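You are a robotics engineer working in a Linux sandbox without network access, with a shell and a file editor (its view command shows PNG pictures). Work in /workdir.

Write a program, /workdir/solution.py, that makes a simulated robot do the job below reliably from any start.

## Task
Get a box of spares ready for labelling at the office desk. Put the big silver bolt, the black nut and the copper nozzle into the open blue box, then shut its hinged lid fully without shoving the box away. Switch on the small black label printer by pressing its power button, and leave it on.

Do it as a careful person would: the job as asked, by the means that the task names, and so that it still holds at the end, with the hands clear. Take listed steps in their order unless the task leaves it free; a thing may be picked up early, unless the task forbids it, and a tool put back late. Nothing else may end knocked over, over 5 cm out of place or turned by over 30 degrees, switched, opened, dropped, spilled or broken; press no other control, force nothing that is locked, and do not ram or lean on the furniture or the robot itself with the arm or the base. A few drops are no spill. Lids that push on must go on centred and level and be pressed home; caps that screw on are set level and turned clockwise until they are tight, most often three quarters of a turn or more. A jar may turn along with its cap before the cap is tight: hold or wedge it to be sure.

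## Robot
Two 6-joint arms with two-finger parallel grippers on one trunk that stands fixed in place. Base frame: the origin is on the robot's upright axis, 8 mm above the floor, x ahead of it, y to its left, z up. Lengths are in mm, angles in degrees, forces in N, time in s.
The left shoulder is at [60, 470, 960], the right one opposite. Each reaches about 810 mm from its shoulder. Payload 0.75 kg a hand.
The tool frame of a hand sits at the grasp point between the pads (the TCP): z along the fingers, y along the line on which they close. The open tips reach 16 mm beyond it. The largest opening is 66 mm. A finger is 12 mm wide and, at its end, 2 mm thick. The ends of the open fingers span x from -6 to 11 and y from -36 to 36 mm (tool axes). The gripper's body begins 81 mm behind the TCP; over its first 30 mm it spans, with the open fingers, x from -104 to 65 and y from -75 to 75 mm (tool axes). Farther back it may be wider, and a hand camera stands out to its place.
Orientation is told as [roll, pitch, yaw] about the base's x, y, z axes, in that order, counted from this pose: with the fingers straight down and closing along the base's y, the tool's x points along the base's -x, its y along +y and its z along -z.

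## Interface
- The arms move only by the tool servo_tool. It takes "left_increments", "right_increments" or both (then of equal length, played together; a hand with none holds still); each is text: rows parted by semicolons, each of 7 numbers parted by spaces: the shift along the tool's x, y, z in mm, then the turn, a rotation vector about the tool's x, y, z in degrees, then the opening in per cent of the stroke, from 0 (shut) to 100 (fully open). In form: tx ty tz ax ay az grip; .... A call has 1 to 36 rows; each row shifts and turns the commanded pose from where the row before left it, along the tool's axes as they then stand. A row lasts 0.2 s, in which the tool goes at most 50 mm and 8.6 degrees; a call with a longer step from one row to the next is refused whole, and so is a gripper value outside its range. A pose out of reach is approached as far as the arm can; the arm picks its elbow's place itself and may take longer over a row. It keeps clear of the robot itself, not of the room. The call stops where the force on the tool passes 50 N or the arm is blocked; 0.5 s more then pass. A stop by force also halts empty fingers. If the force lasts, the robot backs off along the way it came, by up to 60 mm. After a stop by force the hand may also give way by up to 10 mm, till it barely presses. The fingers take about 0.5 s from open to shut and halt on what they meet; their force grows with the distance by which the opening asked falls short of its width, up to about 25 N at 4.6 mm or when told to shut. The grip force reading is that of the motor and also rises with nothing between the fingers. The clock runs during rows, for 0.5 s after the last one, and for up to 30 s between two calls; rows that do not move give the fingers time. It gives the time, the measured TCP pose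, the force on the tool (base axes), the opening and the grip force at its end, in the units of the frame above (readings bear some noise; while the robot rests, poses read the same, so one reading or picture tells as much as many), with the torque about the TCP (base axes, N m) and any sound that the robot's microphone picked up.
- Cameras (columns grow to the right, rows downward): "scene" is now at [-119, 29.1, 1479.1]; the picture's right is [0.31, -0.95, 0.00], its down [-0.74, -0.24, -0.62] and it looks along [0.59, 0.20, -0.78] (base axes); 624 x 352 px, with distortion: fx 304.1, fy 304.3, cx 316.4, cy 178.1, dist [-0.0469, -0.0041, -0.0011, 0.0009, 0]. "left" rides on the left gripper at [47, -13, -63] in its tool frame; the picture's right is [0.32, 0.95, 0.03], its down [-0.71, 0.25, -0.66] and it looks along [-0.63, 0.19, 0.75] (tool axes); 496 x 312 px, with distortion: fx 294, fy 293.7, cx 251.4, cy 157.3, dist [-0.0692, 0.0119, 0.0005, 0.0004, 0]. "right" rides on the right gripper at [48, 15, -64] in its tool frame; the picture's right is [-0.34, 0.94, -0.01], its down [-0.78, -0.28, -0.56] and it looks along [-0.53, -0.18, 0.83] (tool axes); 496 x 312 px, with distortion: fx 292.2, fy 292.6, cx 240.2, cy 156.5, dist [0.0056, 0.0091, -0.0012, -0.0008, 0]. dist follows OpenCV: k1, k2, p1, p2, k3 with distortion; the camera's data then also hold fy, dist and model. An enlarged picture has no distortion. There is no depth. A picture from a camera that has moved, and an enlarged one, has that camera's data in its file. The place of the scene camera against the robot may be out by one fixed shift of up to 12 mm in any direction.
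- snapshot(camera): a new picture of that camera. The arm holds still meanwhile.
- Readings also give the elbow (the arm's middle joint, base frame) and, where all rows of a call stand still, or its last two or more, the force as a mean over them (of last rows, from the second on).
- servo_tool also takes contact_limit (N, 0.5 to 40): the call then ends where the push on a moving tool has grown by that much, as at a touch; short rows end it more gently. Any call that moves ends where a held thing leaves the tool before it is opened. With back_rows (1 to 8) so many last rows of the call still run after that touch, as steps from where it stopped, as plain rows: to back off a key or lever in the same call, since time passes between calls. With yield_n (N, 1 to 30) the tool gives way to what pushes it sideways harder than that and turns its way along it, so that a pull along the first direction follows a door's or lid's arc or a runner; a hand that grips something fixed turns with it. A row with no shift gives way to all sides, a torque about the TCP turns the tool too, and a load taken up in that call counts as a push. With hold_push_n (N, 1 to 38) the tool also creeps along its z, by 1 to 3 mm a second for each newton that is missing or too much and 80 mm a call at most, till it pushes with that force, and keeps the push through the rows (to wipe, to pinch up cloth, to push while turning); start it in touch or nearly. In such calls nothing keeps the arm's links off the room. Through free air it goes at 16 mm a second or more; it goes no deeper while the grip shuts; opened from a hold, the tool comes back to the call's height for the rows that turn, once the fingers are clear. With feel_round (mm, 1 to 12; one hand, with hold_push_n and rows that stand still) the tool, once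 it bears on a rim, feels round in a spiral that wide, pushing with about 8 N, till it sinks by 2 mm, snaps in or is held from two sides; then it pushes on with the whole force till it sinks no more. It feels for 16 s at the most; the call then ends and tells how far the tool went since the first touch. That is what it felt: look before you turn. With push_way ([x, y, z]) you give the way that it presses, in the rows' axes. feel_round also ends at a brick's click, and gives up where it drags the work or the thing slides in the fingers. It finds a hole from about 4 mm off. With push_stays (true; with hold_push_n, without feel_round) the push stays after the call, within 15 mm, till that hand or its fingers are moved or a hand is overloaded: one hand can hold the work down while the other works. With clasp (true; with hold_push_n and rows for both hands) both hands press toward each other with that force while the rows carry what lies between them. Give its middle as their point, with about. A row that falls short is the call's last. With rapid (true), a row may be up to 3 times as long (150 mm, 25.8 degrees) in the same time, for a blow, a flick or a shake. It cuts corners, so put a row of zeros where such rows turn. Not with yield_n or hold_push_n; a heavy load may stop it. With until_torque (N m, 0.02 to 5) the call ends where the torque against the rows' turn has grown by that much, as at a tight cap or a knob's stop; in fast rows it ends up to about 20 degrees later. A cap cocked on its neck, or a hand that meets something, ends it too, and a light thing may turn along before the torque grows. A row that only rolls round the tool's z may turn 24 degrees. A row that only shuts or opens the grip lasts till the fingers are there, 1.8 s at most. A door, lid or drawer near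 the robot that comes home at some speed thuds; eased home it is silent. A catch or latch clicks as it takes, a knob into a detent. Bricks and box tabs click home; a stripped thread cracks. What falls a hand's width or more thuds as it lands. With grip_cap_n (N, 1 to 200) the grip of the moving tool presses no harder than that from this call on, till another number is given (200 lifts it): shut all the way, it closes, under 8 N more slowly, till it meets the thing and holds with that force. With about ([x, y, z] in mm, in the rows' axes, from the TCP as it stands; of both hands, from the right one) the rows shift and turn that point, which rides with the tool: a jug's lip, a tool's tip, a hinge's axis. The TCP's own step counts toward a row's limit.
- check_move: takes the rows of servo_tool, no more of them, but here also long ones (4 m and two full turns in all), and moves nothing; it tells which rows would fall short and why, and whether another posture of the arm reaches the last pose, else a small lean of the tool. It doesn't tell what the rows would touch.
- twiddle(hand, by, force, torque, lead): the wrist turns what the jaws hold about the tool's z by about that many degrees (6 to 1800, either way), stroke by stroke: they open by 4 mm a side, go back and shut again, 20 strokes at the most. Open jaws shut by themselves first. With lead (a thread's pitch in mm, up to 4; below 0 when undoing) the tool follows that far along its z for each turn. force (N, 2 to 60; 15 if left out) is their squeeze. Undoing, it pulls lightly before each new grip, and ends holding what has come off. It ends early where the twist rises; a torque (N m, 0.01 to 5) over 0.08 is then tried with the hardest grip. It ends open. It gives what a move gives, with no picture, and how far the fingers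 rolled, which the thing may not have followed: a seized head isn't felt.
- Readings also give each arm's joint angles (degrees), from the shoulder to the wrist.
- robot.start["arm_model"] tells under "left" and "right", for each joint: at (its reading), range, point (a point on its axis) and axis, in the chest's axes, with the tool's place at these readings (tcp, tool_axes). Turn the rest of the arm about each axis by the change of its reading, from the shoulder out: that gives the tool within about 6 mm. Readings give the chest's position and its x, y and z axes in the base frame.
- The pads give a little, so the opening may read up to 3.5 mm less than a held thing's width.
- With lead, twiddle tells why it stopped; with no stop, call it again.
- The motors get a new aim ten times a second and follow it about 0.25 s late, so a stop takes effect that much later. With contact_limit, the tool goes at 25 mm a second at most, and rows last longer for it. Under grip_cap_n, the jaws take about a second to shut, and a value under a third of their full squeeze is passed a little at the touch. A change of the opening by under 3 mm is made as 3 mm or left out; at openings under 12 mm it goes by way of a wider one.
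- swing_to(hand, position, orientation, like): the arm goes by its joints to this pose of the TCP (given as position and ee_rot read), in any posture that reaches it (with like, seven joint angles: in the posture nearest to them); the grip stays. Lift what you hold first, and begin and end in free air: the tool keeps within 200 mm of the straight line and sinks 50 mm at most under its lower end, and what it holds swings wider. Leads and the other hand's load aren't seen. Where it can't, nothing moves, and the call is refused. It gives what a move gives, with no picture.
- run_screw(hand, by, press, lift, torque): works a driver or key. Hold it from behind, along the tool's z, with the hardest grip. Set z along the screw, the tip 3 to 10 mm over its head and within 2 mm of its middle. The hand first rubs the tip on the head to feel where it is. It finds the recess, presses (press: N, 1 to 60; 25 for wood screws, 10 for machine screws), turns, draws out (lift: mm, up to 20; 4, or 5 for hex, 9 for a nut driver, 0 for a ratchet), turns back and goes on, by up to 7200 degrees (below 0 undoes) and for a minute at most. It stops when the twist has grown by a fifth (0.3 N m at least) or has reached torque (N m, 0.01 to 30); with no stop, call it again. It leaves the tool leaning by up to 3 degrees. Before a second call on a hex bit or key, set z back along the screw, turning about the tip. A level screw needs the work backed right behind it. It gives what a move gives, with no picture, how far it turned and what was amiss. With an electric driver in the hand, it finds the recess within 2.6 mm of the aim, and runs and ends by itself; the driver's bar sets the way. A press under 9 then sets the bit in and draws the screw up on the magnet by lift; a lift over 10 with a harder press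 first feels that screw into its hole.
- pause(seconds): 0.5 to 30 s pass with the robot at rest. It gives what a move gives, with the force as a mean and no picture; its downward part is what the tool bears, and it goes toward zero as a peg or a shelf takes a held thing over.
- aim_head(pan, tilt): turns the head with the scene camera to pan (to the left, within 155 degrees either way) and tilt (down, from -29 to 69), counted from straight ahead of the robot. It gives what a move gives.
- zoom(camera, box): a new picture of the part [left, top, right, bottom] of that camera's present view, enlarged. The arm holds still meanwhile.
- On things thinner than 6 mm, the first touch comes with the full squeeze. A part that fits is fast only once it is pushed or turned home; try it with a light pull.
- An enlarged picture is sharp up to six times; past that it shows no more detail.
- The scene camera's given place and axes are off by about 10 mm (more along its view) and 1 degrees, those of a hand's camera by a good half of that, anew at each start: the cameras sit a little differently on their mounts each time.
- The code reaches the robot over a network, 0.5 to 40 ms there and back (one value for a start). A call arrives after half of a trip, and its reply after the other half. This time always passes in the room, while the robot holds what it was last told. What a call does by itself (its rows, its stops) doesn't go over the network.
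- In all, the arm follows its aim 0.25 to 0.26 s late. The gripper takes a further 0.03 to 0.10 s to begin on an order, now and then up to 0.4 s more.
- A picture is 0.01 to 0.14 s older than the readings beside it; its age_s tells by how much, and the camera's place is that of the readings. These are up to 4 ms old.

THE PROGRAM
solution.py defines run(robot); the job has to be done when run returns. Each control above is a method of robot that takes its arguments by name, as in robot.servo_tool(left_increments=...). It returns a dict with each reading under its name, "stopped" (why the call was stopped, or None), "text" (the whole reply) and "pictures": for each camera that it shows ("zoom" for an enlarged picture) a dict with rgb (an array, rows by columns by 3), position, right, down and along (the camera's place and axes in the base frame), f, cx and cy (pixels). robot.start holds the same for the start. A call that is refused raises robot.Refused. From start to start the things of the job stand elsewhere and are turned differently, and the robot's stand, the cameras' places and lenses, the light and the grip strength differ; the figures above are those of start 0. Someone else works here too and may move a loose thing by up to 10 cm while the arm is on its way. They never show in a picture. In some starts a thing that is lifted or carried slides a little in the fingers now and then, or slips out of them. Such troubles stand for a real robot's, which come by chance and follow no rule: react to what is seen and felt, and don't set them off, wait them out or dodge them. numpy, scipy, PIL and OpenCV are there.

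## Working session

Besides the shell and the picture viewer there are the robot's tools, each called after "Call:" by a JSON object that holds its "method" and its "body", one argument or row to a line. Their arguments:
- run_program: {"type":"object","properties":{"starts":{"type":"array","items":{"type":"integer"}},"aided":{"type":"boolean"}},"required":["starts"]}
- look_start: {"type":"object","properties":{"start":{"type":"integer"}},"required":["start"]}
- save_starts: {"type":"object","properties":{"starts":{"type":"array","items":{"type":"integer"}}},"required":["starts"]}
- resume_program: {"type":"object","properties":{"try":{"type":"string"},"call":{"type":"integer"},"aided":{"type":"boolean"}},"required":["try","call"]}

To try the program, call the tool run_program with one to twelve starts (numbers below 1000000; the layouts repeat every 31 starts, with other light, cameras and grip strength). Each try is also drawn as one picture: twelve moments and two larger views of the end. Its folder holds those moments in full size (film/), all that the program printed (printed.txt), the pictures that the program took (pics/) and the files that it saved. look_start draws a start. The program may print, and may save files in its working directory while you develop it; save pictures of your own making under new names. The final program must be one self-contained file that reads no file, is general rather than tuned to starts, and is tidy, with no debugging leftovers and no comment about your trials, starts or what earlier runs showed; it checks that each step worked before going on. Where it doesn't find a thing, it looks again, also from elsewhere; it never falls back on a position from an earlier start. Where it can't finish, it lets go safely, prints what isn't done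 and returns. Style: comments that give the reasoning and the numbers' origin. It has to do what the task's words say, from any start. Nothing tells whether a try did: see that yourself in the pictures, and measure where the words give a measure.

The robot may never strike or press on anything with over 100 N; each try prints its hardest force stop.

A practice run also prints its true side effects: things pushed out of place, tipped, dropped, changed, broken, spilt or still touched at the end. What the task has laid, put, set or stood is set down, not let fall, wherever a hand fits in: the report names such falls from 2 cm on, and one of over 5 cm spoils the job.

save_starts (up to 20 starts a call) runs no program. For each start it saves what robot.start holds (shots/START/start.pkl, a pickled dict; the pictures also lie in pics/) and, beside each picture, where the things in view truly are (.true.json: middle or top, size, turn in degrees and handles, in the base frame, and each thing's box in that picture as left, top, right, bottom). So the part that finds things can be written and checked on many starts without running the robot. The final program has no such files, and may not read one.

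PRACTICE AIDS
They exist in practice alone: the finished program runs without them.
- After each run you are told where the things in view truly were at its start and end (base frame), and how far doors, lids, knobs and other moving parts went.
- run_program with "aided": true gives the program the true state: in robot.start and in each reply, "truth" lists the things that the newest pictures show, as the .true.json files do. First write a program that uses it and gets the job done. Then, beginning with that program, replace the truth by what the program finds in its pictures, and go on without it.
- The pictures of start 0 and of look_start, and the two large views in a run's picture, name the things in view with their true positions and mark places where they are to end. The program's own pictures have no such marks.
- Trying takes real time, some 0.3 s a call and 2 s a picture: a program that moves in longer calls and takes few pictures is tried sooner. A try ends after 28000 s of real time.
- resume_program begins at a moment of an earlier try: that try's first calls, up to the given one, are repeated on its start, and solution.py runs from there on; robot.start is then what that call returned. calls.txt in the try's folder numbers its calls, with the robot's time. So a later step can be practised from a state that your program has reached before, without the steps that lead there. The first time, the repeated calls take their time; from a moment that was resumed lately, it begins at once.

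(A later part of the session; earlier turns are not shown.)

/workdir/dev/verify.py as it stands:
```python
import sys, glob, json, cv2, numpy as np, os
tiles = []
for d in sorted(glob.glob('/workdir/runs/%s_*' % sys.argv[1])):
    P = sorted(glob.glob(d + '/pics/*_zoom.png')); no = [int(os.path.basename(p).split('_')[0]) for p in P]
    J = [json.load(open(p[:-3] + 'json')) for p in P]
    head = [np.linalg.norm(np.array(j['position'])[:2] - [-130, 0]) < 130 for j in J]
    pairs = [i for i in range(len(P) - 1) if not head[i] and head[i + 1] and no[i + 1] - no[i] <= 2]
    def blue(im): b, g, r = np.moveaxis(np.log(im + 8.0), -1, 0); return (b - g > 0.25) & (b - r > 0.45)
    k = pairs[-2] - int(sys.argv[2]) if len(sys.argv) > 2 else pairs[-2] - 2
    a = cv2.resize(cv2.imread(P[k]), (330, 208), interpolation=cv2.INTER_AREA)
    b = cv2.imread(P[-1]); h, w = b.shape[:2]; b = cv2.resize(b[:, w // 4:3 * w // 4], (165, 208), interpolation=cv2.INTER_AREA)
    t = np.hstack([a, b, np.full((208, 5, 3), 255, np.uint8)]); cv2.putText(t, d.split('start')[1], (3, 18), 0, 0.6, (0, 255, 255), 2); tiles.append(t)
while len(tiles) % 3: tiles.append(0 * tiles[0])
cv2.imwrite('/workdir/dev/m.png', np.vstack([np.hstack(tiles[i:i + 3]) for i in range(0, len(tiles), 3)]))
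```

View /workdir/dev/m.png

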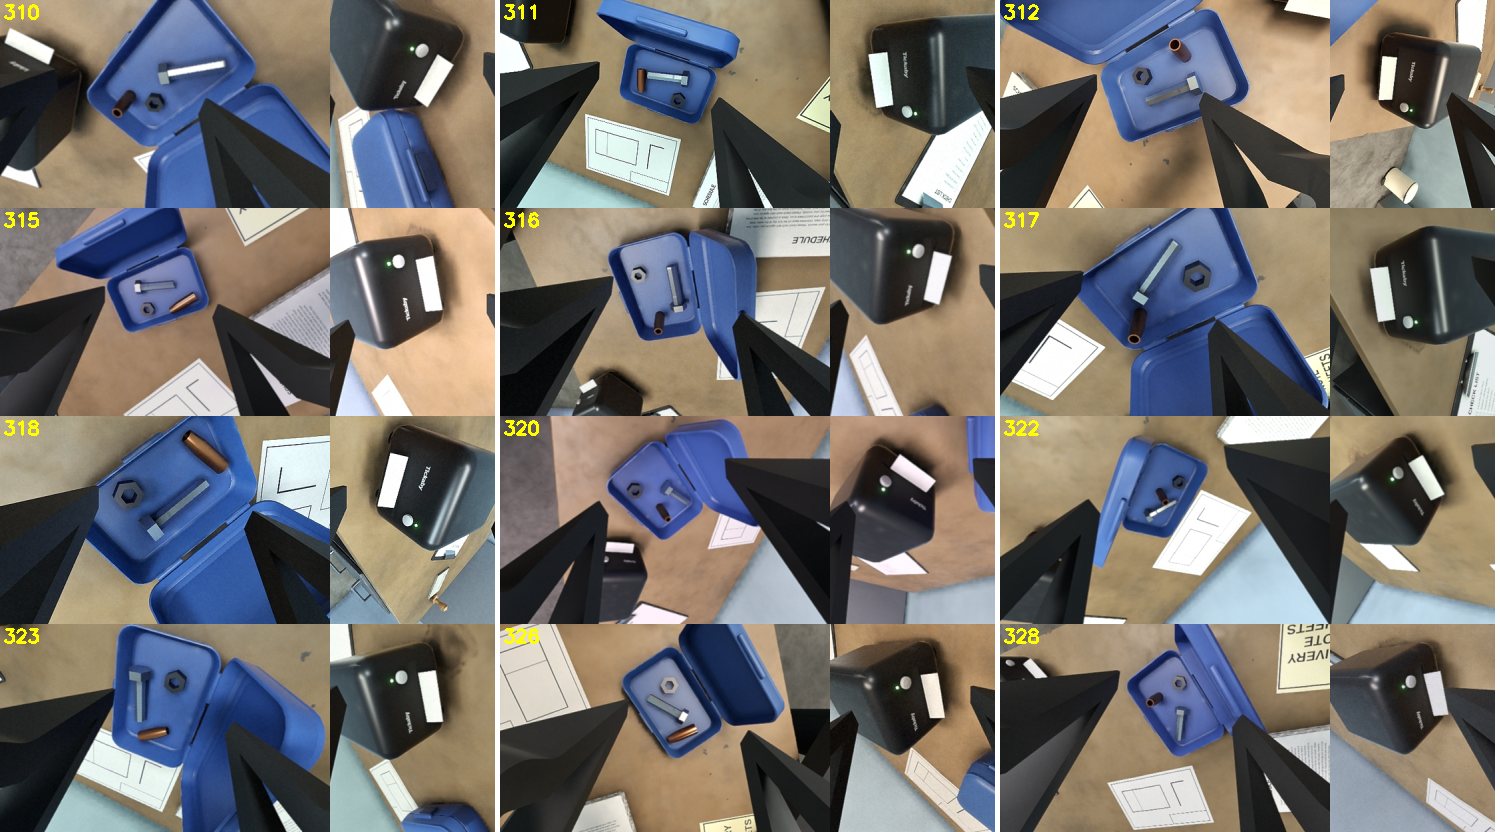

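Call:
{"method": "run_program", "body": {
  "starts": [330,332,335,336,337,338,339,340,324,333,368,371]
}}

```text
start 330: the program ran to its end; ended at 342 s after 227 calls; force stops 0; side effects: none; picture: runs/043_start330/film.png
truly, at the start (base frame, mm): hex bolt middle [459.0, 95.0, 768.0], turned -118.0 degrees; lunch box middle [610.0, 158.0, 774.0], turned -36.0 degrees; hex nut middle [365.0, 151.0, 761.0], turned 140.0 degrees; gas nozzle middle [555.0, 15.0, 784.0], turned 56.0 degrees; lunch box lid middle [672.0, 243.0, 857.0], turned to 105.0 degrees (shut 0.0, open 105.0); label printer power button middle [678.0, -152.0, 836.0], slid to -0.0 (shut 0.0, open 2.0); delivery note middle [301.0, 308.0, 754.0], its own corners [[173.0, 311.0, 753.0], [255.0, 188.0, 753.0], [429.0, 305.0, 753.0], [347.0, 428.0, 753.0]], 100% lying open; stack of paper middle [515.0, 503.0, 765.0], turned -138.0 degrees
truly, at the end (base frame, mm): hex bolt middle [614.0, 158.0, 772.0], turned -71.0 degrees; lunch box middle [610.0, 158.0, 774.0], turned -36.0 degrees; hex nut middle [562.0, 155.0, 765.0], turned -75.0 degrees; lunch box lid middle [609.0, 156.0, 816.0], turned to -0.0 degrees (shut 0.0, open 105.0); label printer power button middle [684.0, -149.0, 836.0], slid to -0.0 (shut 0.0, open 2.0)
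truly, parts that move: lunch box lid turns from 0 (shut) to 105 (open) degrees: 105 at the start, -0 to 105 on the way, -0 at the end; label printer power button slides from 0 (shut) to 2 (open) mm: -0 at the start, -0 to 2 on the way, -0 at the end
The job is done.

start 332: the program ran to its end; ended at 299 s after 217 calls; force stops 0; side effects: none; picture: runs/043_start332/film.png
truly, at the start (base frame, mm): hex bolt middle [355.0, 634.0, 776.0], turned 159.0 degrees; lunch box middle [528.0, 716.0, 781.0], turned 50.0 degrees; hex nut middle [267.0, 739.0, 768.0], turned 74.0 degrees; gas nozzle middle [438.0, 548.0, 791.0], turned 43.0 degrees; lunch box lid middle [443.0, 788.0, 869.0], turned to 105.0 degrees (shut 0.0, open 105.0); label printer power button middle [641.0, 475.0, 842.0], slid to -0.0 (shut 0.0, open 2.0)
truly, at the end (base frame, mm): hex bolt middle [515.0, 726.0, 780.0], turned 77.0 degrees; lunch box middle [528.0, 716.0, 781.0], turned 50.0 degrees; hex nut middle [579.0, 726.0, 772.0], turned 76.0 degrees; gas nozzle middle [506.0, 647.0, 775.0], turned 97.0 degrees; lunch box lid middle [530.0, 715.0, 826.0], turned to -0.0 degrees (shut 0.0, open 105.0); label printer power button middle [641.0, 475.0, 842.0], slid to -0.0 (shut 0.0, open 2.0)
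truly, parts that move: lunch box lid turns from 0 (shut) to 105 (open) degrees: 105 at the start, -0 to 105 on the way, -0 at the end; label printer power button slides from 0 (shut) to 2 (open) mm: -0 at the start, -0 to 2 on the way, -0 at the end
The job is done.

start 335: the program ran to its end; ended at 287 s after 207 calls; force stops 0; side effects: none; picture: runs/043_start335/film.png
truly, at the start (base frame, mm): hex bolt middle [489.0, 502.0, 773.0], turned -19.0 degrees; lunch box middle [541.0, 636.0, 780.0], turned -16.0 degrees; hex nut middle [403.0, 544.0, 767.0], turned 162.0 degrees; gas nozzle middle [630.0, 517.0, 791.0], turned 140.0 degrees; lunch box lid middle [571.0, 741.0, 866.0], turned to 105.0 degrees (shut 0.0, open 105.0); label printer power button middle [763.0, 345.0, 842.0], slid to -0.0 (shut 0.0, open 2.0)
truly, at the end (base frame, mm): hex bolt middle [536.0, 621.0, 777.0], turned -45.0 degrees; lunch box middle [541.0, 637.0, 780.0], turned -16.0 degrees; hex nut middle [589.0, 658.0, 771.0], turned 121.0 degrees; gas nozzle middle [595.0, 600.0, 773.0], turned 149.0 degrees; lunch box lid middle [540.0, 634.0, 824.0], turned to -0.0 degrees (shut 0.0, open 105.0); label printer power button middle [763.0, 344.0, 842.0], slid to -0.0 (shut 0.0, open 2.0); delivery note middle [305.0, 817.0, 759.0], its own corners [[177.0, 808.0, 759.0], [270.0, 693.0, 759.0], [433.0, 826.0, 759.0], [340.0, 940.0, 759.0]], 100% lying open
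truly, parts that move: lunch box lid turns from 0 (shut) to 105 (open) degrees: 105 at the start, -0 to 105 on the way, -0 at the end; label printer power button slides from 0 (shut) to 2 (open) mm: -0 at the start, -0 to 2 on the way, -0 at the end
The job is done.

start 336: the program ran to its end; ended at 281 s after 190 calls; force stops 0; side effects: none; picture: runs/043_start336/film.png
truly, at the start (base frame, mm): hex bolt middle [440.0, 119.0, 758.0], turned 141.0 degrees; lunch box middle [467.0, 365.0, 765.0], turned -180.0 degrees; hex nut middle [303.0, 242.0, 751.0], turned 89.0 degrees; gas nozzle middle [483.0, 154.0, 773.0], turned -126.0 degrees; lunch box lid middle [467.0, 252.0, 854.0], turned to 105.0 degrees (shut 0.0, open 105.0); label printer power button middle [608.0, 80.0, 826.0], slid to -0.0 (shut 0.0, open 2.0); delivery note middle [217.0, 471.0, 744.0], its own corners [[88.0, 471.0, 743.0], [174.0, 350.0, 743.0], [345.0, 471.0, 743.0], [260.0, 592.0, 743.0]], 100% lying open
truly, at the end (base frame, mm): hex bolt middle [473.0, 330.0, 762.0], turned -177.0 degrees; lunch box middle [470.0, 363.0, 765.0], turned -179.0 degrees; hex nut middle [429.0, 398.0, 755.0], turned 135.0 degrees; gas nozzle middle [509.0, 397.0, 777.0], turned -87.0 degrees; lunch box lid middle [470.0, 366.0, 811.0], turned to -0.0 degrees (shut 0.0, open 105.0); label printer power button middle [610.0, 76.0, 826.0], slid to -0.0 (shut 0.0, open 2.0)
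truly, parts that move: lunch box lid turns from 0 (shut) to 105 (open) degrees: 105 at the start, -0 to 105 on the way, -0 at the end; label printer power button slides from 0 (shut) to 2 (open) mm: -0 at the start, -0 to 2 on the way, -0 at the end
The job is done.

start 337: the program ran to its end; ended at 323 s after 237 calls; force stops 0; side effects: none; picture: runs/043_start337/film.png
truly, at the start (base frame, mm): hex bolt middle [356.0, 146.0, 755.0], turned 11.0 degrees; lunch box middle [602.0, 148.0, 763.0], turned -85.0 degrees; hex nut middle [363.0, 292.0, 748.0], turned 157.0 degrees; gas nozzle middle [402.0, 85.0, 769.0], turned 112.0 degrees; lunch box lid middle [722.0, 158.0, 858.0], turned to 105.0 degrees (shut 0.0, open 105.0); label printer power button middle [597.0, -190.0, 823.0], slid to -0.0 (shut 0.0, open 2.0)
truly, at the end (base frame, mm): hex bolt middle [629.0, 195.0, 759.0], turned 89.0 degrees; lunch box middle [602.0, 147.0, 763.0], turned -85.0 degrees; hex nut middle [582.0, 187.0, 752.0], turned 76.0 degrees; gas nozzle middle [568.0, 143.0, 773.0], turned 106.0 degrees; lunch box lid middle [599.0, 147.0, 812.0], turned to -0.0 degrees (shut 0.0, open 105.0); label printer power button middle [598.0, -191.0, 823.0], slid to -0.0 (shut 0.0, open 2.0)
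truly, parts that move: lunch box lid turns from 0 (shut) to 105 (open) degrees: 105 at the start, -0 to 105 on the way, -0 at the end; label printer power button slides from 0 (shut) to 2 (open) mm: -0 at the start, -0 to 2 on the way, -0 at the end
The job is done.

start 338: the program ran to its end; ended at 312 s after 198 calls; force stops 0; side effects: none; picture: runs/043_start338/film.png
truly, at the start (base frame, mm): hex bolt middle [441.0, 0.0, 765.0], turned -172.0 degrees; lunch box middle [526.0, 242.0, 770.0], turned 24.0 degrees; hex nut middle [374.0, 99.0, 758.0], turned -93.0 degrees; gas nozzle middle [555.0, 20.0, 781.0], turned -17.0 degrees; lunch box lid middle [485.0, 337.0, 852.0], turned to 105.0 degrees (shut 0.0, open 105.0); label printer power button middle [578.0, -202.0, 833.0], slid to -0.0 (shut 0.0, open 2.0); delivery note middle [268.0, 351.0, 751.0], its own corners [[139.0, 350.0, 750.0], [225.0, 230.0, 750.0], [396.0, 352.0, 750.0], [310.0, 472.0, 750.0]], 100% lying open; label printer middle [672.0, -187.0, 815.0], turned -103.0 degrees; stack of paper middle [467.0, 562.0, 762.0], turned -136.0 degrees
truly, at the end (base frame, mm): lunch box middle [529.0, 245.0, 770.0], turned 24.0 degrees; lunch box lid middle [530.0, 243.0, 812.0], turned to -0.0 degrees (shut 0.0, open 105.0); label printer power button middle [583.0, -200.0, 833.0], slid to -0.0 (shut 0.0, open 2.0)
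truly, parts that move: lunch box lid turns from 0 (shut) to 105 (open) degrees: 105 at the start, -0 to 105 on the way, -0 at the end; label printer power button slides from 0 (shut) to 2 (open) mm: -0 at the start, -0 to 0.7 on the way, -0 at the end
The job is done.

start 339: the program ran to its end; ended at 399 s after 263 calls; force stops 0; side effects: none; picture: runs/043_start339/film.png
truly, at the start (base frame, mm): hex bolt middle [340.0, 44.0, 764.0], turned 166.0 degrees; lunch box middle [558.0, 147.0, 769.0], turned -153.0 degrees; hex nut middle [325.0, 141.0, 756.0], turned -147.0 degrees; gas nozzle middle [493.0, -16.0, 776.0], turned 98.0 degrees; lunch box lid middle [608.0, 46.0, 859.0], turned to 105.0 degrees (shut 0.0, open 105.0); label printer power button middle [663.0, -201.0, 830.0], slid to -0.0 (shut 0.0, open 2.0); delivery note middle [285.0, 304.0, 748.0], its own corners [[156.0, 303.0, 747.0], [242.0, 183.0, 747.0], [413.0, 305.0, 747.0], [327.0, 425.0, 747.0]], 100% lying open
truly, at the end (base frame, mm): hex bolt middle [564.0, 134.0, 768.0], turned -149.0 degrees; lunch box middle [557.0, 148.0, 769.0], turned -153.0 degrees; hex nut middle [543.0, 180.0, 760.0], turned 116.0 degrees; gas nozzle middle [483.0, 134.0, 762.0], turned 179.0 degrees; lunch box lid middle [556.0, 150.0, 815.0], turned to -0.0 degrees (shut 0.0, open 105.0); label printer power button middle [667.0, -202.0, 830.0], slid to -0.0 (shut 0.0, open 2.0)
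truly, parts that move: lunch box lid turns from 0 (shut) to 105 (open) degrees: 105 at the start, -0 to 105 on the way, -0 at the end; label printer power button slides from 0 (shut) to 2 (open) mm: -0 at the start, -0 to 1.1 on the way, -0 at the end
The job is done.

start 340: the program ran to its end; ended at 344 s after 235 calls; force stops 0; side effects: none; picture: runs/043_start340/film.png
truly, at the start (base frame, mm): hex bolt middle [381.0, 71.0, 756.0], turned 3.0 degrees; lunch box middle [541.0, 179.0, 764.0], turned -116.0 degrees; hex nut middle [313.0, 163.0, 749.0], turned 20.0 degrees; gas nozzle middle [501.0, 3.0, 773.0], turned 4.0 degrees; lunch box lid middle [647.0, 126.0, 857.0], turned to 105.0 degrees (shut 0.0, open 105.0); label printer power button middle [645.0, -207.0, 824.0], slid to -0.0 (shut 0.0, open 2.0); delivery note middle [213.0, 388.0, 742.0], its own corners [[85.0, 377.0, 741.0], [180.0, 264.0, 741.0], [341.0, 399.0, 741.0], [245.0, 512.0, 741.0]], 100% lying open; label printer middle [657.0, -114.0, 806.0], turned -29.0 degrees
truly, at the end (base frame, mm): hex bolt middle [590.0, 199.0, 760.0], turned 54.0 degrees; lunch box middle [543.0, 178.0, 764.0], turned -116.0 degrees; gas nozzle middle [537.0, 132.0, 777.0], turned 33.0 degrees; lunch box lid middle [540.0, 179.0, 812.0], turned to -0.0 degrees (shut 0.0, open 105.0); label printer power button middle [646.0, -207.0, 824.0], slid to -0.0 (shut 0.0, open 2.0)
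truly, parts that move: lunch box lid turns from 0 (shut) to 105 (open) degrees: 105 at the start, -0 to 105 on the way, -0 at the end; label printer power button slides from 0 (shut) to 2 (open) mm: -0 at the start, -0 to 1.3 on the way, -0 at the end
Setback: the nut has been moved
The job is done.

start 324: the program ran to its end; ended at 344 s after 216 calls; force stops 0; side effects: none; picture: runs/043_start324/film.png
truly, at the start (base frame, mm): hex bolt middle [374.0, 71.0, 764.0], turned 99.0 degrees; lunch box middle [570.0, 199.0, 769.0], turned 37.0 degrees; hex nut middle [275.0, 232.0, 757.0], turned 53.0 degrees; gas nozzle middle [480.0, -37.0, 777.0], turned 151.0 degrees; lunch box lid middle [507.0, 284.0, 853.0], turned to 105.0 degrees (shut 0.0, open 105.0); label printer power button middle [684.0, -113.0, 832.0], slid to -0.0 (shut 0.0, open 2.0); delivery note middle [184.0, 408.0, 750.0], its own corners [[56.0, 394.0, 749.0], [154.0, 283.0, 749.0], [311.0, 422.0, 749.0], [214.0, 533.0, 749.0]], 100% lying open; label printer middle [724.0, -28.0, 814.0], turned -47.0 degrees
truly, at the end (base frame, mm): hex bolt middle [538.0, 177.0, 768.0], turned 164.0 degrees; lunch box middle [570.0, 200.0, 769.0], turned 37.0 degrees; hex nut middle [630.0, 224.0, 761.0], turned -40.0 degrees; gas nozzle middle [538.0, 137.0, 781.0], turned 93.0 degrees; lunch box lid middle [572.0, 198.0, 812.0], turned to -0.0 degrees (shut 0.0, open 105.0); label printer power button middle [693.0, -111.0, 832.0], slid to -0.0 (shut 0.0, open 2.0)
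truly, parts that move: lunch box lid turns from 0 (shut) to 105 (open) degrees: 105 at the start, -0 to 105 on the way, -0 at the end; label printer power button slides from 0 (shut) to 2 (open) mm: -0 at the start, -0 to 1.7 on the way, -0 at the end
Setback: the box seemed out of place
The job is done.

start 333: the program ran to its end; ended at 347 s after 248 calls; force stops 0; side effects: none; picture: runs/043_start333/film.png
truly, at the start (base frame, mm): hex bolt middle [203.0, -606.0, 775.0], turned -95.0 degrees; lunch box middle [424.0, -756.0, 779.0], turned -141.0 degrees; hex nut middle [415.0, -528.0, 767.0], turned -126.0 degrees; gas nozzle middle [182.0, -731.0, 791.0], turned 16.0 degrees; lunch box lid middle [492.0, -839.0, 864.0], turned to 105.0 degrees (shut 0.0, open 105.0); delivery note middle [552.0, -424.0, 759.0], its own corners [[539.0, -297.0, 759.0], [427.0, -394.0, 759.0], [565.0, -552.0, 759.0], [677.0, -455.0, 759.0]], 100% lying open
truly, at the end (base frame, mm): lunch box middle [424.0, -756.0, 779.0], turned -141.0 degrees; lunch box lid middle [422.0, -754.0, 823.0], turned to -0.0 degrees (shut 0.0, open 105.0); label printer power button middle [63.0, -886.0, 842.0], slid to -0.0 (shut 0.0, open 2.0); label printer middle [54.0, -980.0, 824.0], turned 153.0 degrees
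truly, parts that move: lunch box lid turns from 0 (shut) to 105 (open) degrees: 105 at the start, -0 to 105 on the way, -0 at the end; label printer power button slides from 0 (shut) to 2 (open) mm: -0 at the start, -0 to 1.1 on the way, -0 at the end
Setback: the nut has slipped out
The job is done.

start 368: the program ran to its end; ended at 323 s after 233 calls; force stops 0; side effects: none; picture: runs/043_start368/film.png
truly, at the start (base frame, mm): hex bolt middle [356.0, 146.0, 755.0], turned 11.0 degrees; lunch box middle [602.0, 148.0, 763.0], turned -85.0 degrees; hex nut middle [363.0, 292.0, 748.0], turned 157.0 degrees; gas nozzle middle [402.0, 85.0, 769.0], turned 112.0 degrees; lunch box lid middle [722.0, 159.0, 858.0], turned to 105.0 degrees (shut 0.0, open 105.0); label printer power button middle [597.0, -190.0, 823.0], slid to -0.0 (shut 0.0, open 2.0)
truly, at the end (base frame, mm): hex bolt middle [636.0, 192.0, 759.0], turned 89.0 degrees; lunch box middle [604.0, 147.0, 763.0], turned -85.0 degrees; hex nut middle [582.0, 187.0, 752.0], turned 77.0 degrees; gas nozzle middle [587.0, 146.0, 773.0], turned 109.0 degrees; lunch box lid middle [601.0, 147.0, 812.0], turned to -0.0 degrees (shut 0.0, open 105.0); label printer power button middle [597.0, -190.0, 823.0], slid to -0.0 (shut 0.0, open 2.0)
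truly, parts that move: lunch box lid turns from 0 (shut) to 105 (open) degrees: 105 at the start, -0 to 105 on the way, -0 at the end; label printer power button slides from 0 (shut) to 2 (open) mm: -0 at the start, -0 to 2 on the way, -0 at the end
The job is done.

start 371: the program ran to its end; ended at 379 s after 260 calls; force stops 0; side effects: none; picture: runs/043_start371/film.png
truly, at the start (base frame, mm): hex bolt middle [381.0, 71.0, 756.0], turned 3.0 degrees; lunch box middle [541.0, 179.0, 764.0], turned -116.0 degrees; hex nut middle [313.0, 163.0, 749.0], turned 20.0 degrees; gas nozzle middle [501.0, 3.0, 773.0], turned 4.0 degrees; lunch box lid middle [647.0, 126.0, 857.0], turned to 105.0 degrees (shut 0.0, open 105.0); label printer power button middle [645.0, -207.0, 824.0], slid to -0.0 (shut 0.0, open 2.0); delivery note middle [213.0, 388.0, 742.0], its own corners [[85.0, 377.0, 741.0], [180.0, 264.0, 741.0], [341.0, 399.0, 741.0], [245.0, 512.0, 741.0]], 100% lying open; label printer middle [657.0, -114.0, 806.0], turned -29.0 degrees
truly, at the end (base frame, mm): hex bolt middle [589.0, 202.0, 760.0], turned 56.0 degrees; lunch box middle [543.0, 178.0, 764.0], turned -116.0 degrees; gas nozzle middle [556.0, 125.0, 777.0], turned 34.0 degrees; lunch box lid middle [541.0, 179.0, 812.0], turned to -0.0 degrees (shut 0.0, open 105.0); label printer power button middle [649.0, -206.0, 824.0], slid to -0.0 (shut 0.0, open 2.0)
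truly, parts that move: lunch box lid turns from 0 (shut) to 105 (open) degrees: 105 at the start, -0 to 105 on the way, -0 at the end; label printer power button slides from 0 (shut) to 2 (open) mm: -0 at the start, -0 to 2 on the way, -0 at the end
Setback: the bolt has slipped out
The job is done.
```

```bash
cd /workdir && python dev/verify.py 043 && cmp solution.py runs/043_start330/solution.py && echo same-file
```

```text
same-file
```

View /workdir/dev/m.png

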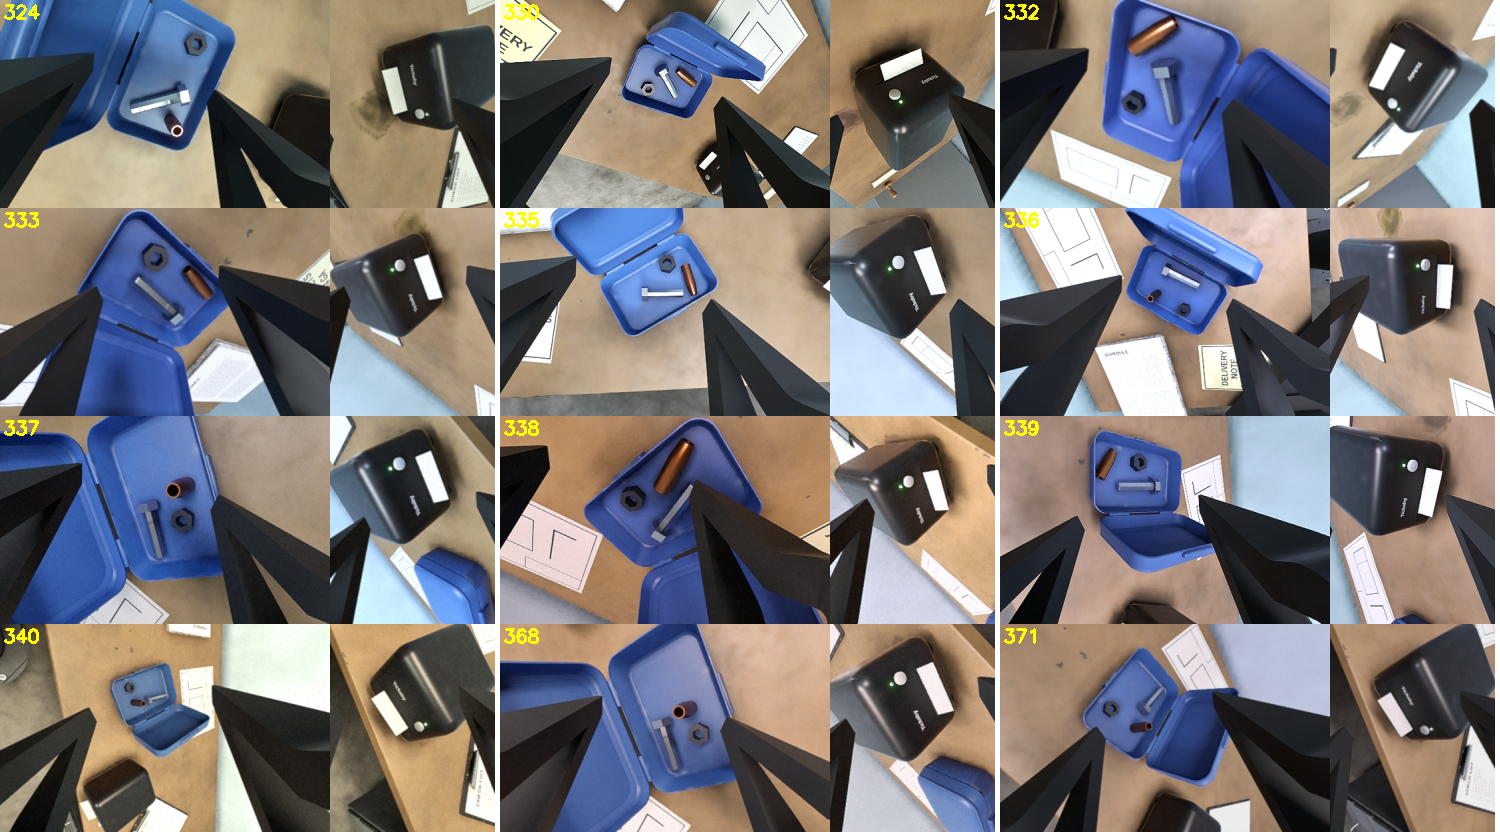

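Call:
{"method": "run_program", "body": {
  "starts": [406,407,412,414,418,420,422,424,427,413,416,426]
}}

```text
start 406: the program ran to its end; ended at 329 s after 229 calls; force stops 0; side effects: none; picture: runs/044_start406/film.png
truly, at the start (base frame, mm): hex bolt middle [454.0, -10.0, 772.0], turned -62.0 degrees; lunch box middle [597.0, 156.0, 775.0], turned -166.0 degrees; hex nut middle [303.0, 218.0, 763.0], turned 168.0 degrees; gas nozzle middle [513.0, -53.0, 784.0], turned -133.0 degrees; lunch box lid middle [624.0, 54.0, 859.0], turned to 105.0 degrees (shut 0.0, open 105.0); label printer power button middle [738.0, -244.0, 838.0], slid to -0.0 (shut 0.0, open 2.0); delivery note middle [255.0, 386.0, 756.0], its own corners [[127.0, 387.0, 755.0], [211.0, 266.0, 755.0], [383.0, 386.0, 755.0], [299.0, 507.0, 755.0]], 100% lying open
truly, at the end (base frame, mm): hex bolt middle [609.0, 118.0, 775.0], turned 9.0 degrees; lunch box middle [597.0, 156.0, 775.0], turned -166.0 degrees; gas nozzle middle [634.0, 163.0, 788.0], turned -111.0 degrees; lunch box lid middle [597.0, 159.0, 819.0], turned to -0.0 degrees (shut 0.0, open 105.0); label printer power button middle [742.0, -244.0, 838.0], slid to -0.0 (shut 0.0, open 2.0)
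truly, parts that move: lunch box lid turns from 0 (shut) to 105 (open) degrees: 105 at the start, -0 to 105 on the way, -0 at the end; label printer power button slides from 0 (shut) to 2 (open) mm: -0 at the start, -0 to 1.1 on the way, -0 at the end
Setback: the bolt has been moved
The job is done.

start 407: the program ran to its end; ended at 254 s after 204 calls; force stops 0; side effects: none; picture: runs/044_start407/film.png
truly, at the start (base frame, mm): hex bolt middle [289.0, -146.0, 763.0], turned 54.0 degrees; lunch box middle [468.0, -337.0, 770.0], turned 179.0 degrees; hex nut middle [385.0, -30.0, 755.0], turned -132.0 degrees; gas nozzle middle [236.0, -410.0, 778.0], turned -104.0 degrees; lunch box lid middle [467.0, -457.0, 865.0], turned to 105.0 degrees (shut 0.0, open 105.0); delivery note middle [359.0, 115.0, 748.0], its own corners [[264.0, 202.0, 747.0], [245.0, 56.0, 747.0], [454.0, 29.0, 747.0], [473.0, 175.0, 747.0]], 100% lying open; label printer middle [308.0, -600.0, 812.0], turned -89.0 degrees
truly, at the end (base frame, mm): lunch box middle [469.0, -338.0, 770.0], turned 179.0 degrees; hex nut middle [511.0, -304.0, 759.0], turned -31.0 degrees; lunch box lid middle [469.0, -335.0, 819.0], turned to -0.0 degrees (shut 0.0, open 105.0); label printer power button middle [222.0, -638.0, 830.0], slid to -0.0 (shut 0.0, open 2.0); label printer middle [308.0, -600.0, 812.0], turned -88.0 degrees
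truly, parts that move: lunch box lid turns from 0 (shut) to 105 (open) degrees: 105 at the start, -0 to 105 on the way, -0 at the end; label printer power button slides from 0 (shut) to 2 (open) mm: -0 at the start, -0 to 1.4 on the way, -0 at the end
The job is done.

start 412: the program ran to its end; ended at 344 s after 208 calls; force stops 0; side effects: none; picture: runs/044_start412/film.png
truly, at the start (base frame, mm): hex bolt middle [321.0, 137.0, 759.0], turned -138.0 degrees; lunch box middle [395.0, 248.0, 764.0], turned 155.0 degrees; hex nut middle [376.0, 84.0, 751.0], turned 27.0 degrees; gas nozzle middle [477.0, 57.0, 773.0], turned 178.0 degrees; lunch box lid middle [349.0, 152.0, 848.0], turned to 105.0 degrees (shut 0.0, open 105.0); label printer power button middle [630.0, -145.0, 827.0], slid to -0.0 (shut 0.0, open 2.0); stack of paper middle [415.0, 563.0, 755.0], turned -128.0 degrees; delivery note middle [147.0, 405.0, 744.0], its own corners [[20.0, 386.0, 744.0], [122.0, 279.0, 744.0], [274.0, 424.0, 744.0], [172.0, 531.0, 744.0]], 100% lying open
truly, at the end (base frame, mm): lunch box middle [396.0, 247.0, 764.0], turned 154.0 degrees; lunch box lid middle [397.0, 250.0, 807.0], turned to -0.0 degrees (shut 0.0, open 105.0); label printer power button middle [636.0, -145.0, 827.0], slid to -0.0 (shut 0.0, open 2.0)
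truly, parts that move: lunch box lid turns from 0 (shut) to 105 (open) degrees: 105 at the start, -0 to 105 on the way, -0 at the end; label printer power button slides from 0 (shut) to 2 (open) mm: -0 at the start, -0 to 1.6 on the way, -0 at the end
The job is done.

start 414: the program ran to its end; ended at 309 s after 215 calls; force stops 0; side effects: none; picture: runs/044_start414/film.png
truly, at the start (base frame, mm): hex bolt middle [446.0, 4.0, 770.0], turned -58.0 degrees; lunch box middle [651.0, 184.0, 776.0], turned -44.0 degrees; hex nut middle [382.0, 182.0, 762.0], turned 108.0 degrees; gas nozzle middle [569.0, 61.0, 785.0], turned 83.0 degrees; lunch box lid middle [732.0, 268.0, 869.0], turned to 105.0 degrees (shut 0.0, open 105.0); label printer power button middle [728.0, -176.0, 837.0], slid to -0.0 (shut 0.0, open 2.0); delivery note middle [318.0, 295.0, 754.0], its own corners [[191.0, 276.0, 754.0], [293.0, 169.0, 754.0], [445.0, 314.0, 754.0], [342.0, 421.0, 754.0]], 100% lying open
truly, at the end (base frame, mm): hex bolt middle [641.0, 170.0, 774.0], turned -17.0 degrees; lunch box middle [651.0, 184.0, 776.0], turned -44.0 degrees; hex nut middle [644.0, 239.0, 766.0], turned 13.0 degrees; lunch box lid middle [649.0, 182.0, 824.0], turned to -0.0 degrees (shut 0.0, open 105.0); label printer power button middle [728.0, -176.0, 837.0], slid to -0.0 (shut 0.0, open 2.0)
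truly, parts that move: lunch box lid turns from 0 (shut) to 105 (open) degrees: 105 at the start, -0 to 105 on the way, -0 at the end; label printer power button slides from 0 (shut) to 2 (open) mm: -0 at the start, -0 to 1.9 on the way, -0 at the end
The job is done.

start 418: the program ran to its end; ended at 318 s after 227 calls; force stops 0; side effects: none; picture: runs/044_start418/film.png
truly, at the start (base frame, mm): hex bolt middle [263.0, 730.0, 775.0], turned 130.0 degrees; lunch box middle [170.0, 950.0, 780.0], turned 173.0 degrees; gas nozzle middle [344.0, 886.0, 789.0], turned 74.0 degrees; lunch box lid middle [157.0, 842.0, 866.0], turned to 105.0 degrees (shut 0.0, open 105.0); label printer power button middle [455.0, 763.0, 842.0], slid to -0.0 (shut 0.0, open 2.0)
truly, at the end (base frame, mm): hex bolt middle [171.0, 964.0, 779.0], turned 150.0 degrees; lunch box middle [170.0, 950.0, 780.0], turned 173.0 degrees; gas nozzle middle [229.0, 911.0, 793.0], turned 96.0 degrees; lunch box lid middle [170.0, 952.0, 824.0], turned to -0.0 degrees (shut 0.0, open 105.0); label printer power button middle [456.0, 763.0, 842.0], slid to -0.0 (shut 0.0, open 2.0)
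truly, parts that move: lunch box lid turns from 0 (shut) to 105 (open) degrees: 105 at the start, -0 to 105 on the way, -0 at the end; label printer power button slides from 0 (shut) to 2 (open) mm: -0 at the start, -0 to 1.5 on the way, -0 at the end
Setback: the bolt has been moved
The job is done.

start 420: the program ran to its end; ended at 299 s after 226 calls; force stops 0; side effects: none; picture: runs/044_start420/film.png
truly, at the start (base frame, mm): hex bolt middle [579.0, -370.0, 774.0], turned -87.0 degrees; lunch box middle [638.0, -609.0, 782.0], turned 106.0 degrees; hex nut middle [682.0, -344.0, 767.0], turned -39.0 degrees; gas nozzle middle [440.0, -574.0, 790.0], turned -95.0 degrees; lunch box lid middle [525.0, -640.0, 874.0], turned to 105.0 degrees (shut 0.0, open 105.0)
truly, at the end (base frame, mm): lunch box middle [638.0, -608.0, 782.0], turned 105.0 degrees; lunch box lid middle [641.0, -607.0, 829.0], turned to -0.0 degrees (shut 0.0, open 105.0); label printer power button middle [238.0, -719.0, 842.0], slid to -0.0 (shut 0.0, open 2.0); label printer middle [309.0, -781.0, 824.0], turned -153.0 degrees
truly, parts that move: lunch box lid turns from 0 (shut) to 105 (open) degrees: 105 at the start, -0 to 105 on the way, -0 at the end; label printer power button slides from 0 (shut) to 2 (open) mm: -0 at the start, -0 to 1.1 on the way, -0 at the end
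Setback: the bolt has slipped out
The job is done.

start 422: the program ran to its end; ended at 244 s after 201 calls; force stops 0; side effects: none; picture: runs/044_start422/film.png
truly, at the start (base frame, mm): hex bolt middle [463.0, 533.0, 774.0], turned 158.0 degrees; lunch box middle [589.0, 685.0, 780.0], turned -108.0 degrees; hex nut middle [438.0, 752.0, 766.0], turned 49.0 degrees; gas nozzle middle [566.0, 440.0, 787.0], turned -136.0 degrees; lunch box lid middle [697.0, 651.0, 869.0], turned to 105.0 degrees (shut 0.0, open 105.0); label printer power button middle [666.0, 450.0, 841.0], slid to -0.0 (shut 0.0, open 2.0)
truly, at the end (base frame, mm): hex bolt middle [562.0, 651.0, 778.0], turned -135.0 degrees; lunch box middle [591.0, 686.0, 780.0], turned -108.0 degrees; hex nut middle [620.0, 718.0, 770.0], turned 47.0 degrees; gas nozzle middle [572.0, 732.0, 791.0], turned -175.0 degrees; lunch box lid middle [588.0, 687.0, 826.0], turned to -0.0 degrees (shut 0.0, open 105.0); label printer power button middle [671.0, 448.0, 841.0], slid to -0.0 (shut 0.0, open 2.0)
truly, parts that move: lunch box lid turns from 0 (shut) to 105 (open) degrees: 105 at the start, -0 to 105 on the way, -0 at the end; label printer power button slides from 0 (shut) to 2 (open) mm: -0 at the start, -0 to 1.1 on the way, -0 at the end
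The job is done.

start 424: the program ran to its end; ended at 300 s after 211 calls; force stops 0; side effects: none; picture: runs/044_start424/film.png
truly, at the start (base frame, mm): hex bolt middle [305.0, 168.0, 756.0], turned -13.0 degrees; lunch box middle [492.0, 257.0, 763.0], turned -141.0 degrees; hex nut middle [267.0, 285.0, 749.0], turned -68.0 degrees; gas nozzle middle [467.0, 70.0, 771.0], turned -175.0 degrees; lunch box lid middle [560.0, 174.0, 847.0], turned to 105.0 degrees (shut 0.0, open 105.0); label printer power button middle [650.0, -170.0, 825.0], slid to -0.0 (shut 0.0, open 2.0); label printer middle [685.0, -83.0, 807.0], turned -44.0 degrees; delivery note middle [197.0, 429.0, 743.0], its own corners [[69.0, 424.0, 742.0], [159.0, 307.0, 742.0], [326.0, 434.0, 742.0], [236.0, 552.0, 742.0]], 100% lying open; stack of paper middle [397.0, 640.0, 754.0], turned -135.0 degrees
truly, at the end (base frame, mm): lunch box middle [495.0, 255.0, 763.0], turned -141.0 degrees; gas nozzle middle [544.0, 296.0, 775.0], turned -144.0 degrees; lunch box lid middle [494.0, 257.0, 806.0], turned to -0.0 degrees (shut 0.0, open 105.0); label printer power button middle [656.0, -167.0, 825.0], slid to -0.0 (shut 0.0, open 2.0)
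truly, parts that move: lunch box lid turns from 0 (shut) to 105 (open) degrees: 105 at the start, 0 to 105 on the way, -0 at the end; label printer power button slides from 0 (shut) to 2 (open) mm: -0 at the start, -0 to 1.7 on the way, -0 at the end
The job is done.

start 427: the program ran to its end; ended at 453 s after 301 calls; force stops 0; side effects: none; picture: runs/044_start427/film.png
truly, at the start (base frame, mm): hex bolt middle [509.0, -119.0, 764.0], turned -132.0 degrees; lunch box middle [591.0, 53.0, 770.0], turned -63.0 degrees; hex nut middle [304.0, 124.0, 756.0], turned 177.0 degrees; gas nozzle middle [580.0, -201.0, 780.0], turned -122.0 degrees; lunch box lid middle [694.0, 105.0, 861.0], turned to 105.0 degrees (shut 0.0, open 105.0); label printer power button middle [711.0, -237.0, 831.0], slid to -0.0 (shut 0.0, open 2.0); delivery note middle [308.0, 289.0, 749.0], its own corners [[180.0, 288.0, 748.0], [266.0, 168.0, 748.0], [436.0, 291.0, 748.0], [350.0, 411.0, 748.0]], 100% lying open
truly, at the end (base frame, mm): hex bolt middle [589.0, 94.0, 769.0], turned 88.0 degrees; lunch box middle [593.0, 51.0, 770.0], turned -62.0 degrees; hex nut middle [547.0, 104.0, 761.0], turned -120.0 degrees; lunch box lid middle [590.0, 50.0, 817.0], turned to -0.0 degrees (shut 0.0, open 105.0); label printer power button middle [715.0, -236.0, 831.0], slid to -0.0 (shut 0.0, open 2.0)
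truly, parts that move: lunch box lid turns from 0 (shut) to 105 (open) degrees: 105 at the start, -0 to 105 on the way, -0 at the end; label printer power button slides from 0 (shut) to 2 (open) mm: -0 at the start, -0 to 2 on the way, -0 at the end
Setback: the bolt is not in the box yet
The job is done.

start 413: the program ran to its end; ended at 264 s after 194 calls; force stops 0; side effects: none; picture: runs/044_start413/film.png
truly, at the start (base frame, mm): hex bolt middle [423.0, -86.0, 757.0], turned 18.0 degrees; lunch box middle [572.0, -267.0, 764.0], turned -43.0 degrees; hex nut middle [544.0, -27.0, 750.0], turned 160.0 degrees; gas nozzle middle [400.0, -195.0, 773.0], turned 144.0 degrees; lunch box lid middle [651.0, -181.0, 856.0], turned to 105.0 degrees (shut 0.0, open 105.0); label printer middle [474.0, -487.0, 807.0], turned 170.0 degrees; delivery note middle [546.0, 142.0, 742.0], its own corners [[453.0, 232.0, 742.0], [431.0, 86.0, 742.0], [638.0, 53.0, 742.0], [661.0, 199.0, 742.0]], 100% lying open
truly, at the end (base frame, mm): hex bolt middle [595.0, -237.0, 761.0], turned -28.0 degrees; lunch box middle [572.0, -267.0, 764.0], turned -43.0 degrees; hex nut middle [609.0, -325.0, 754.0], turned 75.0 degrees; gas nozzle middle [509.0, -231.0, 778.0], turned 126.0 degrees; lunch box lid middle [570.0, -269.0, 812.0], turned to -0.0 degrees (shut 0.0, open 105.0); label printer power button middle [454.0, -395.0, 825.0], slid to -0.0 (shut 0.0, open 2.0)
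truly, parts that move: lunch box lid turns from 0 (shut) to 105 (open) degrees: 105 at the start, -0 to 105 on the way, -0 at the end; label printer power button slides from 0 (shut) to 2 (open) mm: -0 at the start, -0 to 2 on the way, -0 at the end
The job is done.

start 416: the program ran to its end; ended at 401 s after 249 calls; force stops 0; side effects: none; picture: runs/044_start416/film.png
truly, at the start (base frame, mm): hex bolt middle [411.0, 21.0, 772.0], turned 0.0 degrees; lunch box middle [612.0, 186.0, 778.0], turned 48.0 degrees; hex nut middle [301.0, 180.0, 764.0], turned 52.0 degrees; gas nozzle middle [535.0, -42.0, 786.0], turned 81.0 degrees; lunch box lid middle [524.0, 264.0, 871.0], turned to 105.0 degrees (shut 0.0, open 105.0); label printer power button middle [666.0, -179.0, 839.0], slid to -0.0 (shut 0.0, open 2.0); delivery note middle [248.0, 394.0, 756.0], its own corners [[119.0, 395.0, 756.0], [204.0, 274.0, 756.0], [376.0, 393.0, 756.0], [292.0, 515.0, 756.0]], 100% lying open; stack of paper middle [540.0, 505.0, 767.0], turned -137.0 degrees
truly, at the end (base frame, mm): hex bolt middle [641.0, 160.0, 776.0], turned 55.0 degrees; lunch box middle [612.0, 186.0, 778.0], turned 48.0 degrees; gas nozzle middle [672.0, 229.0, 790.0], turned 144.0 degrees; lunch box lid middle [614.0, 184.0, 826.0], turned to -0.0 degrees (shut 0.0, open 105.0); label printer power button middle [667.0, -179.0, 839.0], slid to -0.0 (shut 0.0, open 2.0)
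truly, parts that move: lunch box lid turns from 0 (shut) to 105 (open) degrees: 105 at the start, -0 to 105 on the way, -0 at the end; label printer power button slides from 0 (shut) to 2 (open) mm: -0 at the start, -0 to 1 on the way, -0 at the end
Setback: the fingers did not get the bolt
The job is done.

start 426: the program ran to its end; ended at 361 s after 253 calls; force stops 0; side effects: none; picture: runs/044_start426/film.png
truly, at the start (base frame, mm): hex bolt middle [203.0, -606.0, 775.0], turned -95.0 degrees; lunch box middle [424.0, -756.0, 779.0], turned -141.0 degrees; hex nut middle [415.0, -528.0, 767.0], turned -126.0 degrees; lunch box lid middle [492.0, -839.0, 864.0], turned to 105.0 degrees (shut 0.0, open 105.0); delivery note middle [552.0, -424.0, 759.0], its own corners [[539.0, -297.0, 759.0], [427.0, -394.0, 759.0], [565.0, -552.0, 759.0], [677.0, -455.0, 759.0]], 100% lying open
truly, at the end (base frame, mm): lunch box middle [426.0, -758.0, 779.0], turned -141.0 degrees; lunch box lid middle [424.0, -756.0, 823.0], turned to -0.0 degrees (shut 0.0, open 105.0); label printer power button middle [63.0, -886.0, 842.0], slid to -0.0 (shut 0.0, open 2.0); delivery note middle [552.0, -424.0, 759.0], its own corners [[539.0, -297.0, 759.0], [427.0, -394.0, 759.0], [565.0, -552.0, 759.0], [677.0, -455.0, 759.0]], 100% lying open
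truly, parts that move: lunch box lid turns from 0 (shut) to 105 (open) degrees: 105 at the start, -0 to 105 on the way, -0 at the end; label printer power button slides from 0 (shut) to 2 (open) mm: -0 at the start, -0 to 2 on the way, -0 at the end
The job is done.
```

```bash
cd /workdir && python dev/verify.py 044 && cmp solution.py runs/044_start426/solution.py && echo same-file; grep -h Setback runs/04[234]_*/printed.txt | sort | uniq -c; echo "tries with a slip: $(grep -l slipped runs/04[234]_*/printed.txt | wc -l)"; grep -niE "\b(trials|layout|debug|todo|truth|earlier run|start [0-9])" solution.py
```

```text
same-file
      2 Setback: the bolt has been moved
      2 Setback: the bolt has slipped out
      1 Setback: the bolt is not in the box yet
      1 Setback: the box seemed out of place
      1 Setback: the fingers did not get the bolt
      1 Setback: the nozzle has slipped out
      1 Setback: the nozzle is not in the box yet
      2 Setback: the nut has been moved
      3 Setback: the nut has slipped out
tries with a slip: 5
```

View /workdir/dev/m.png

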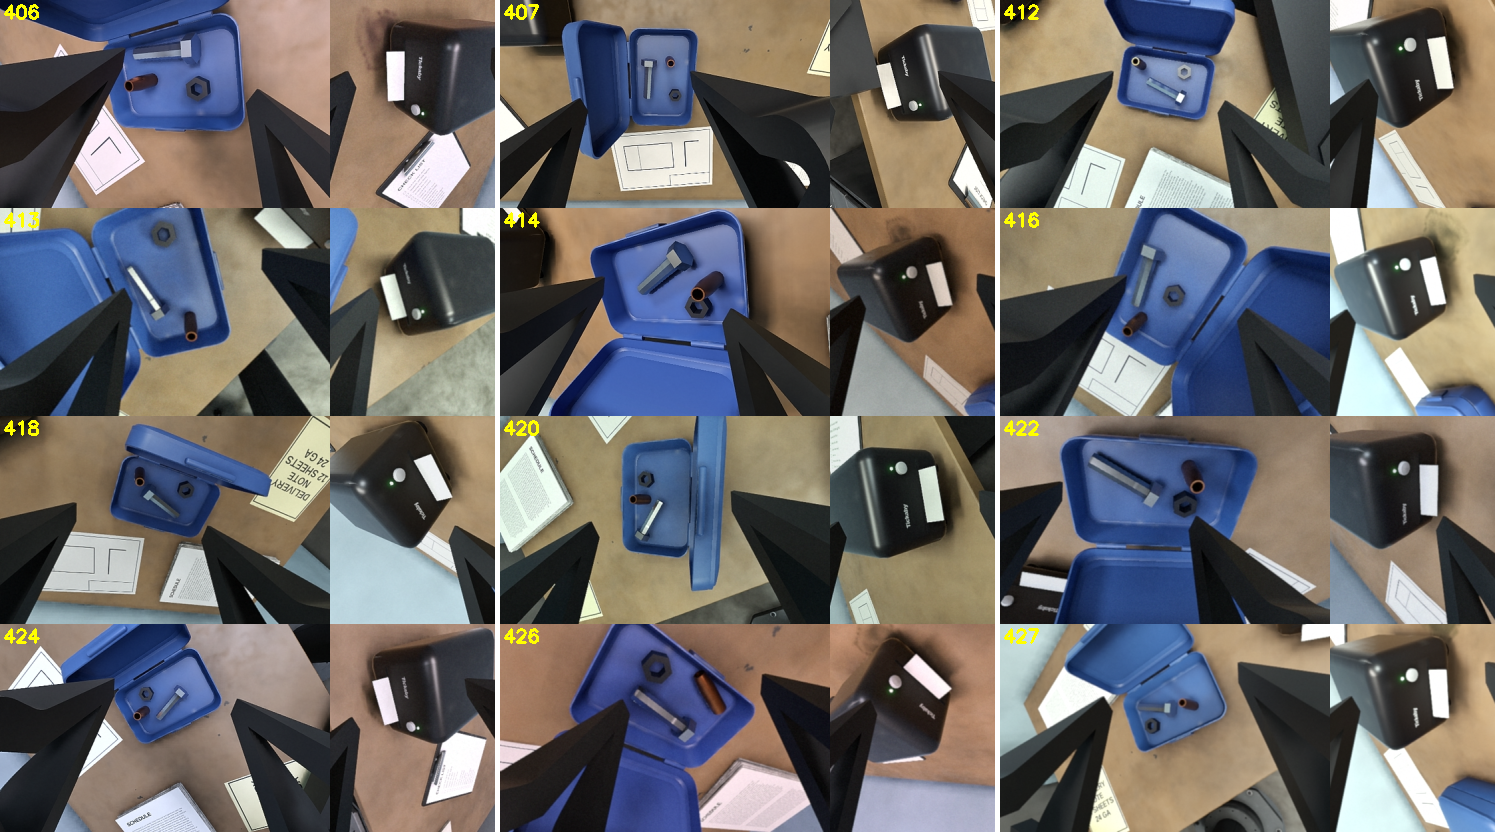

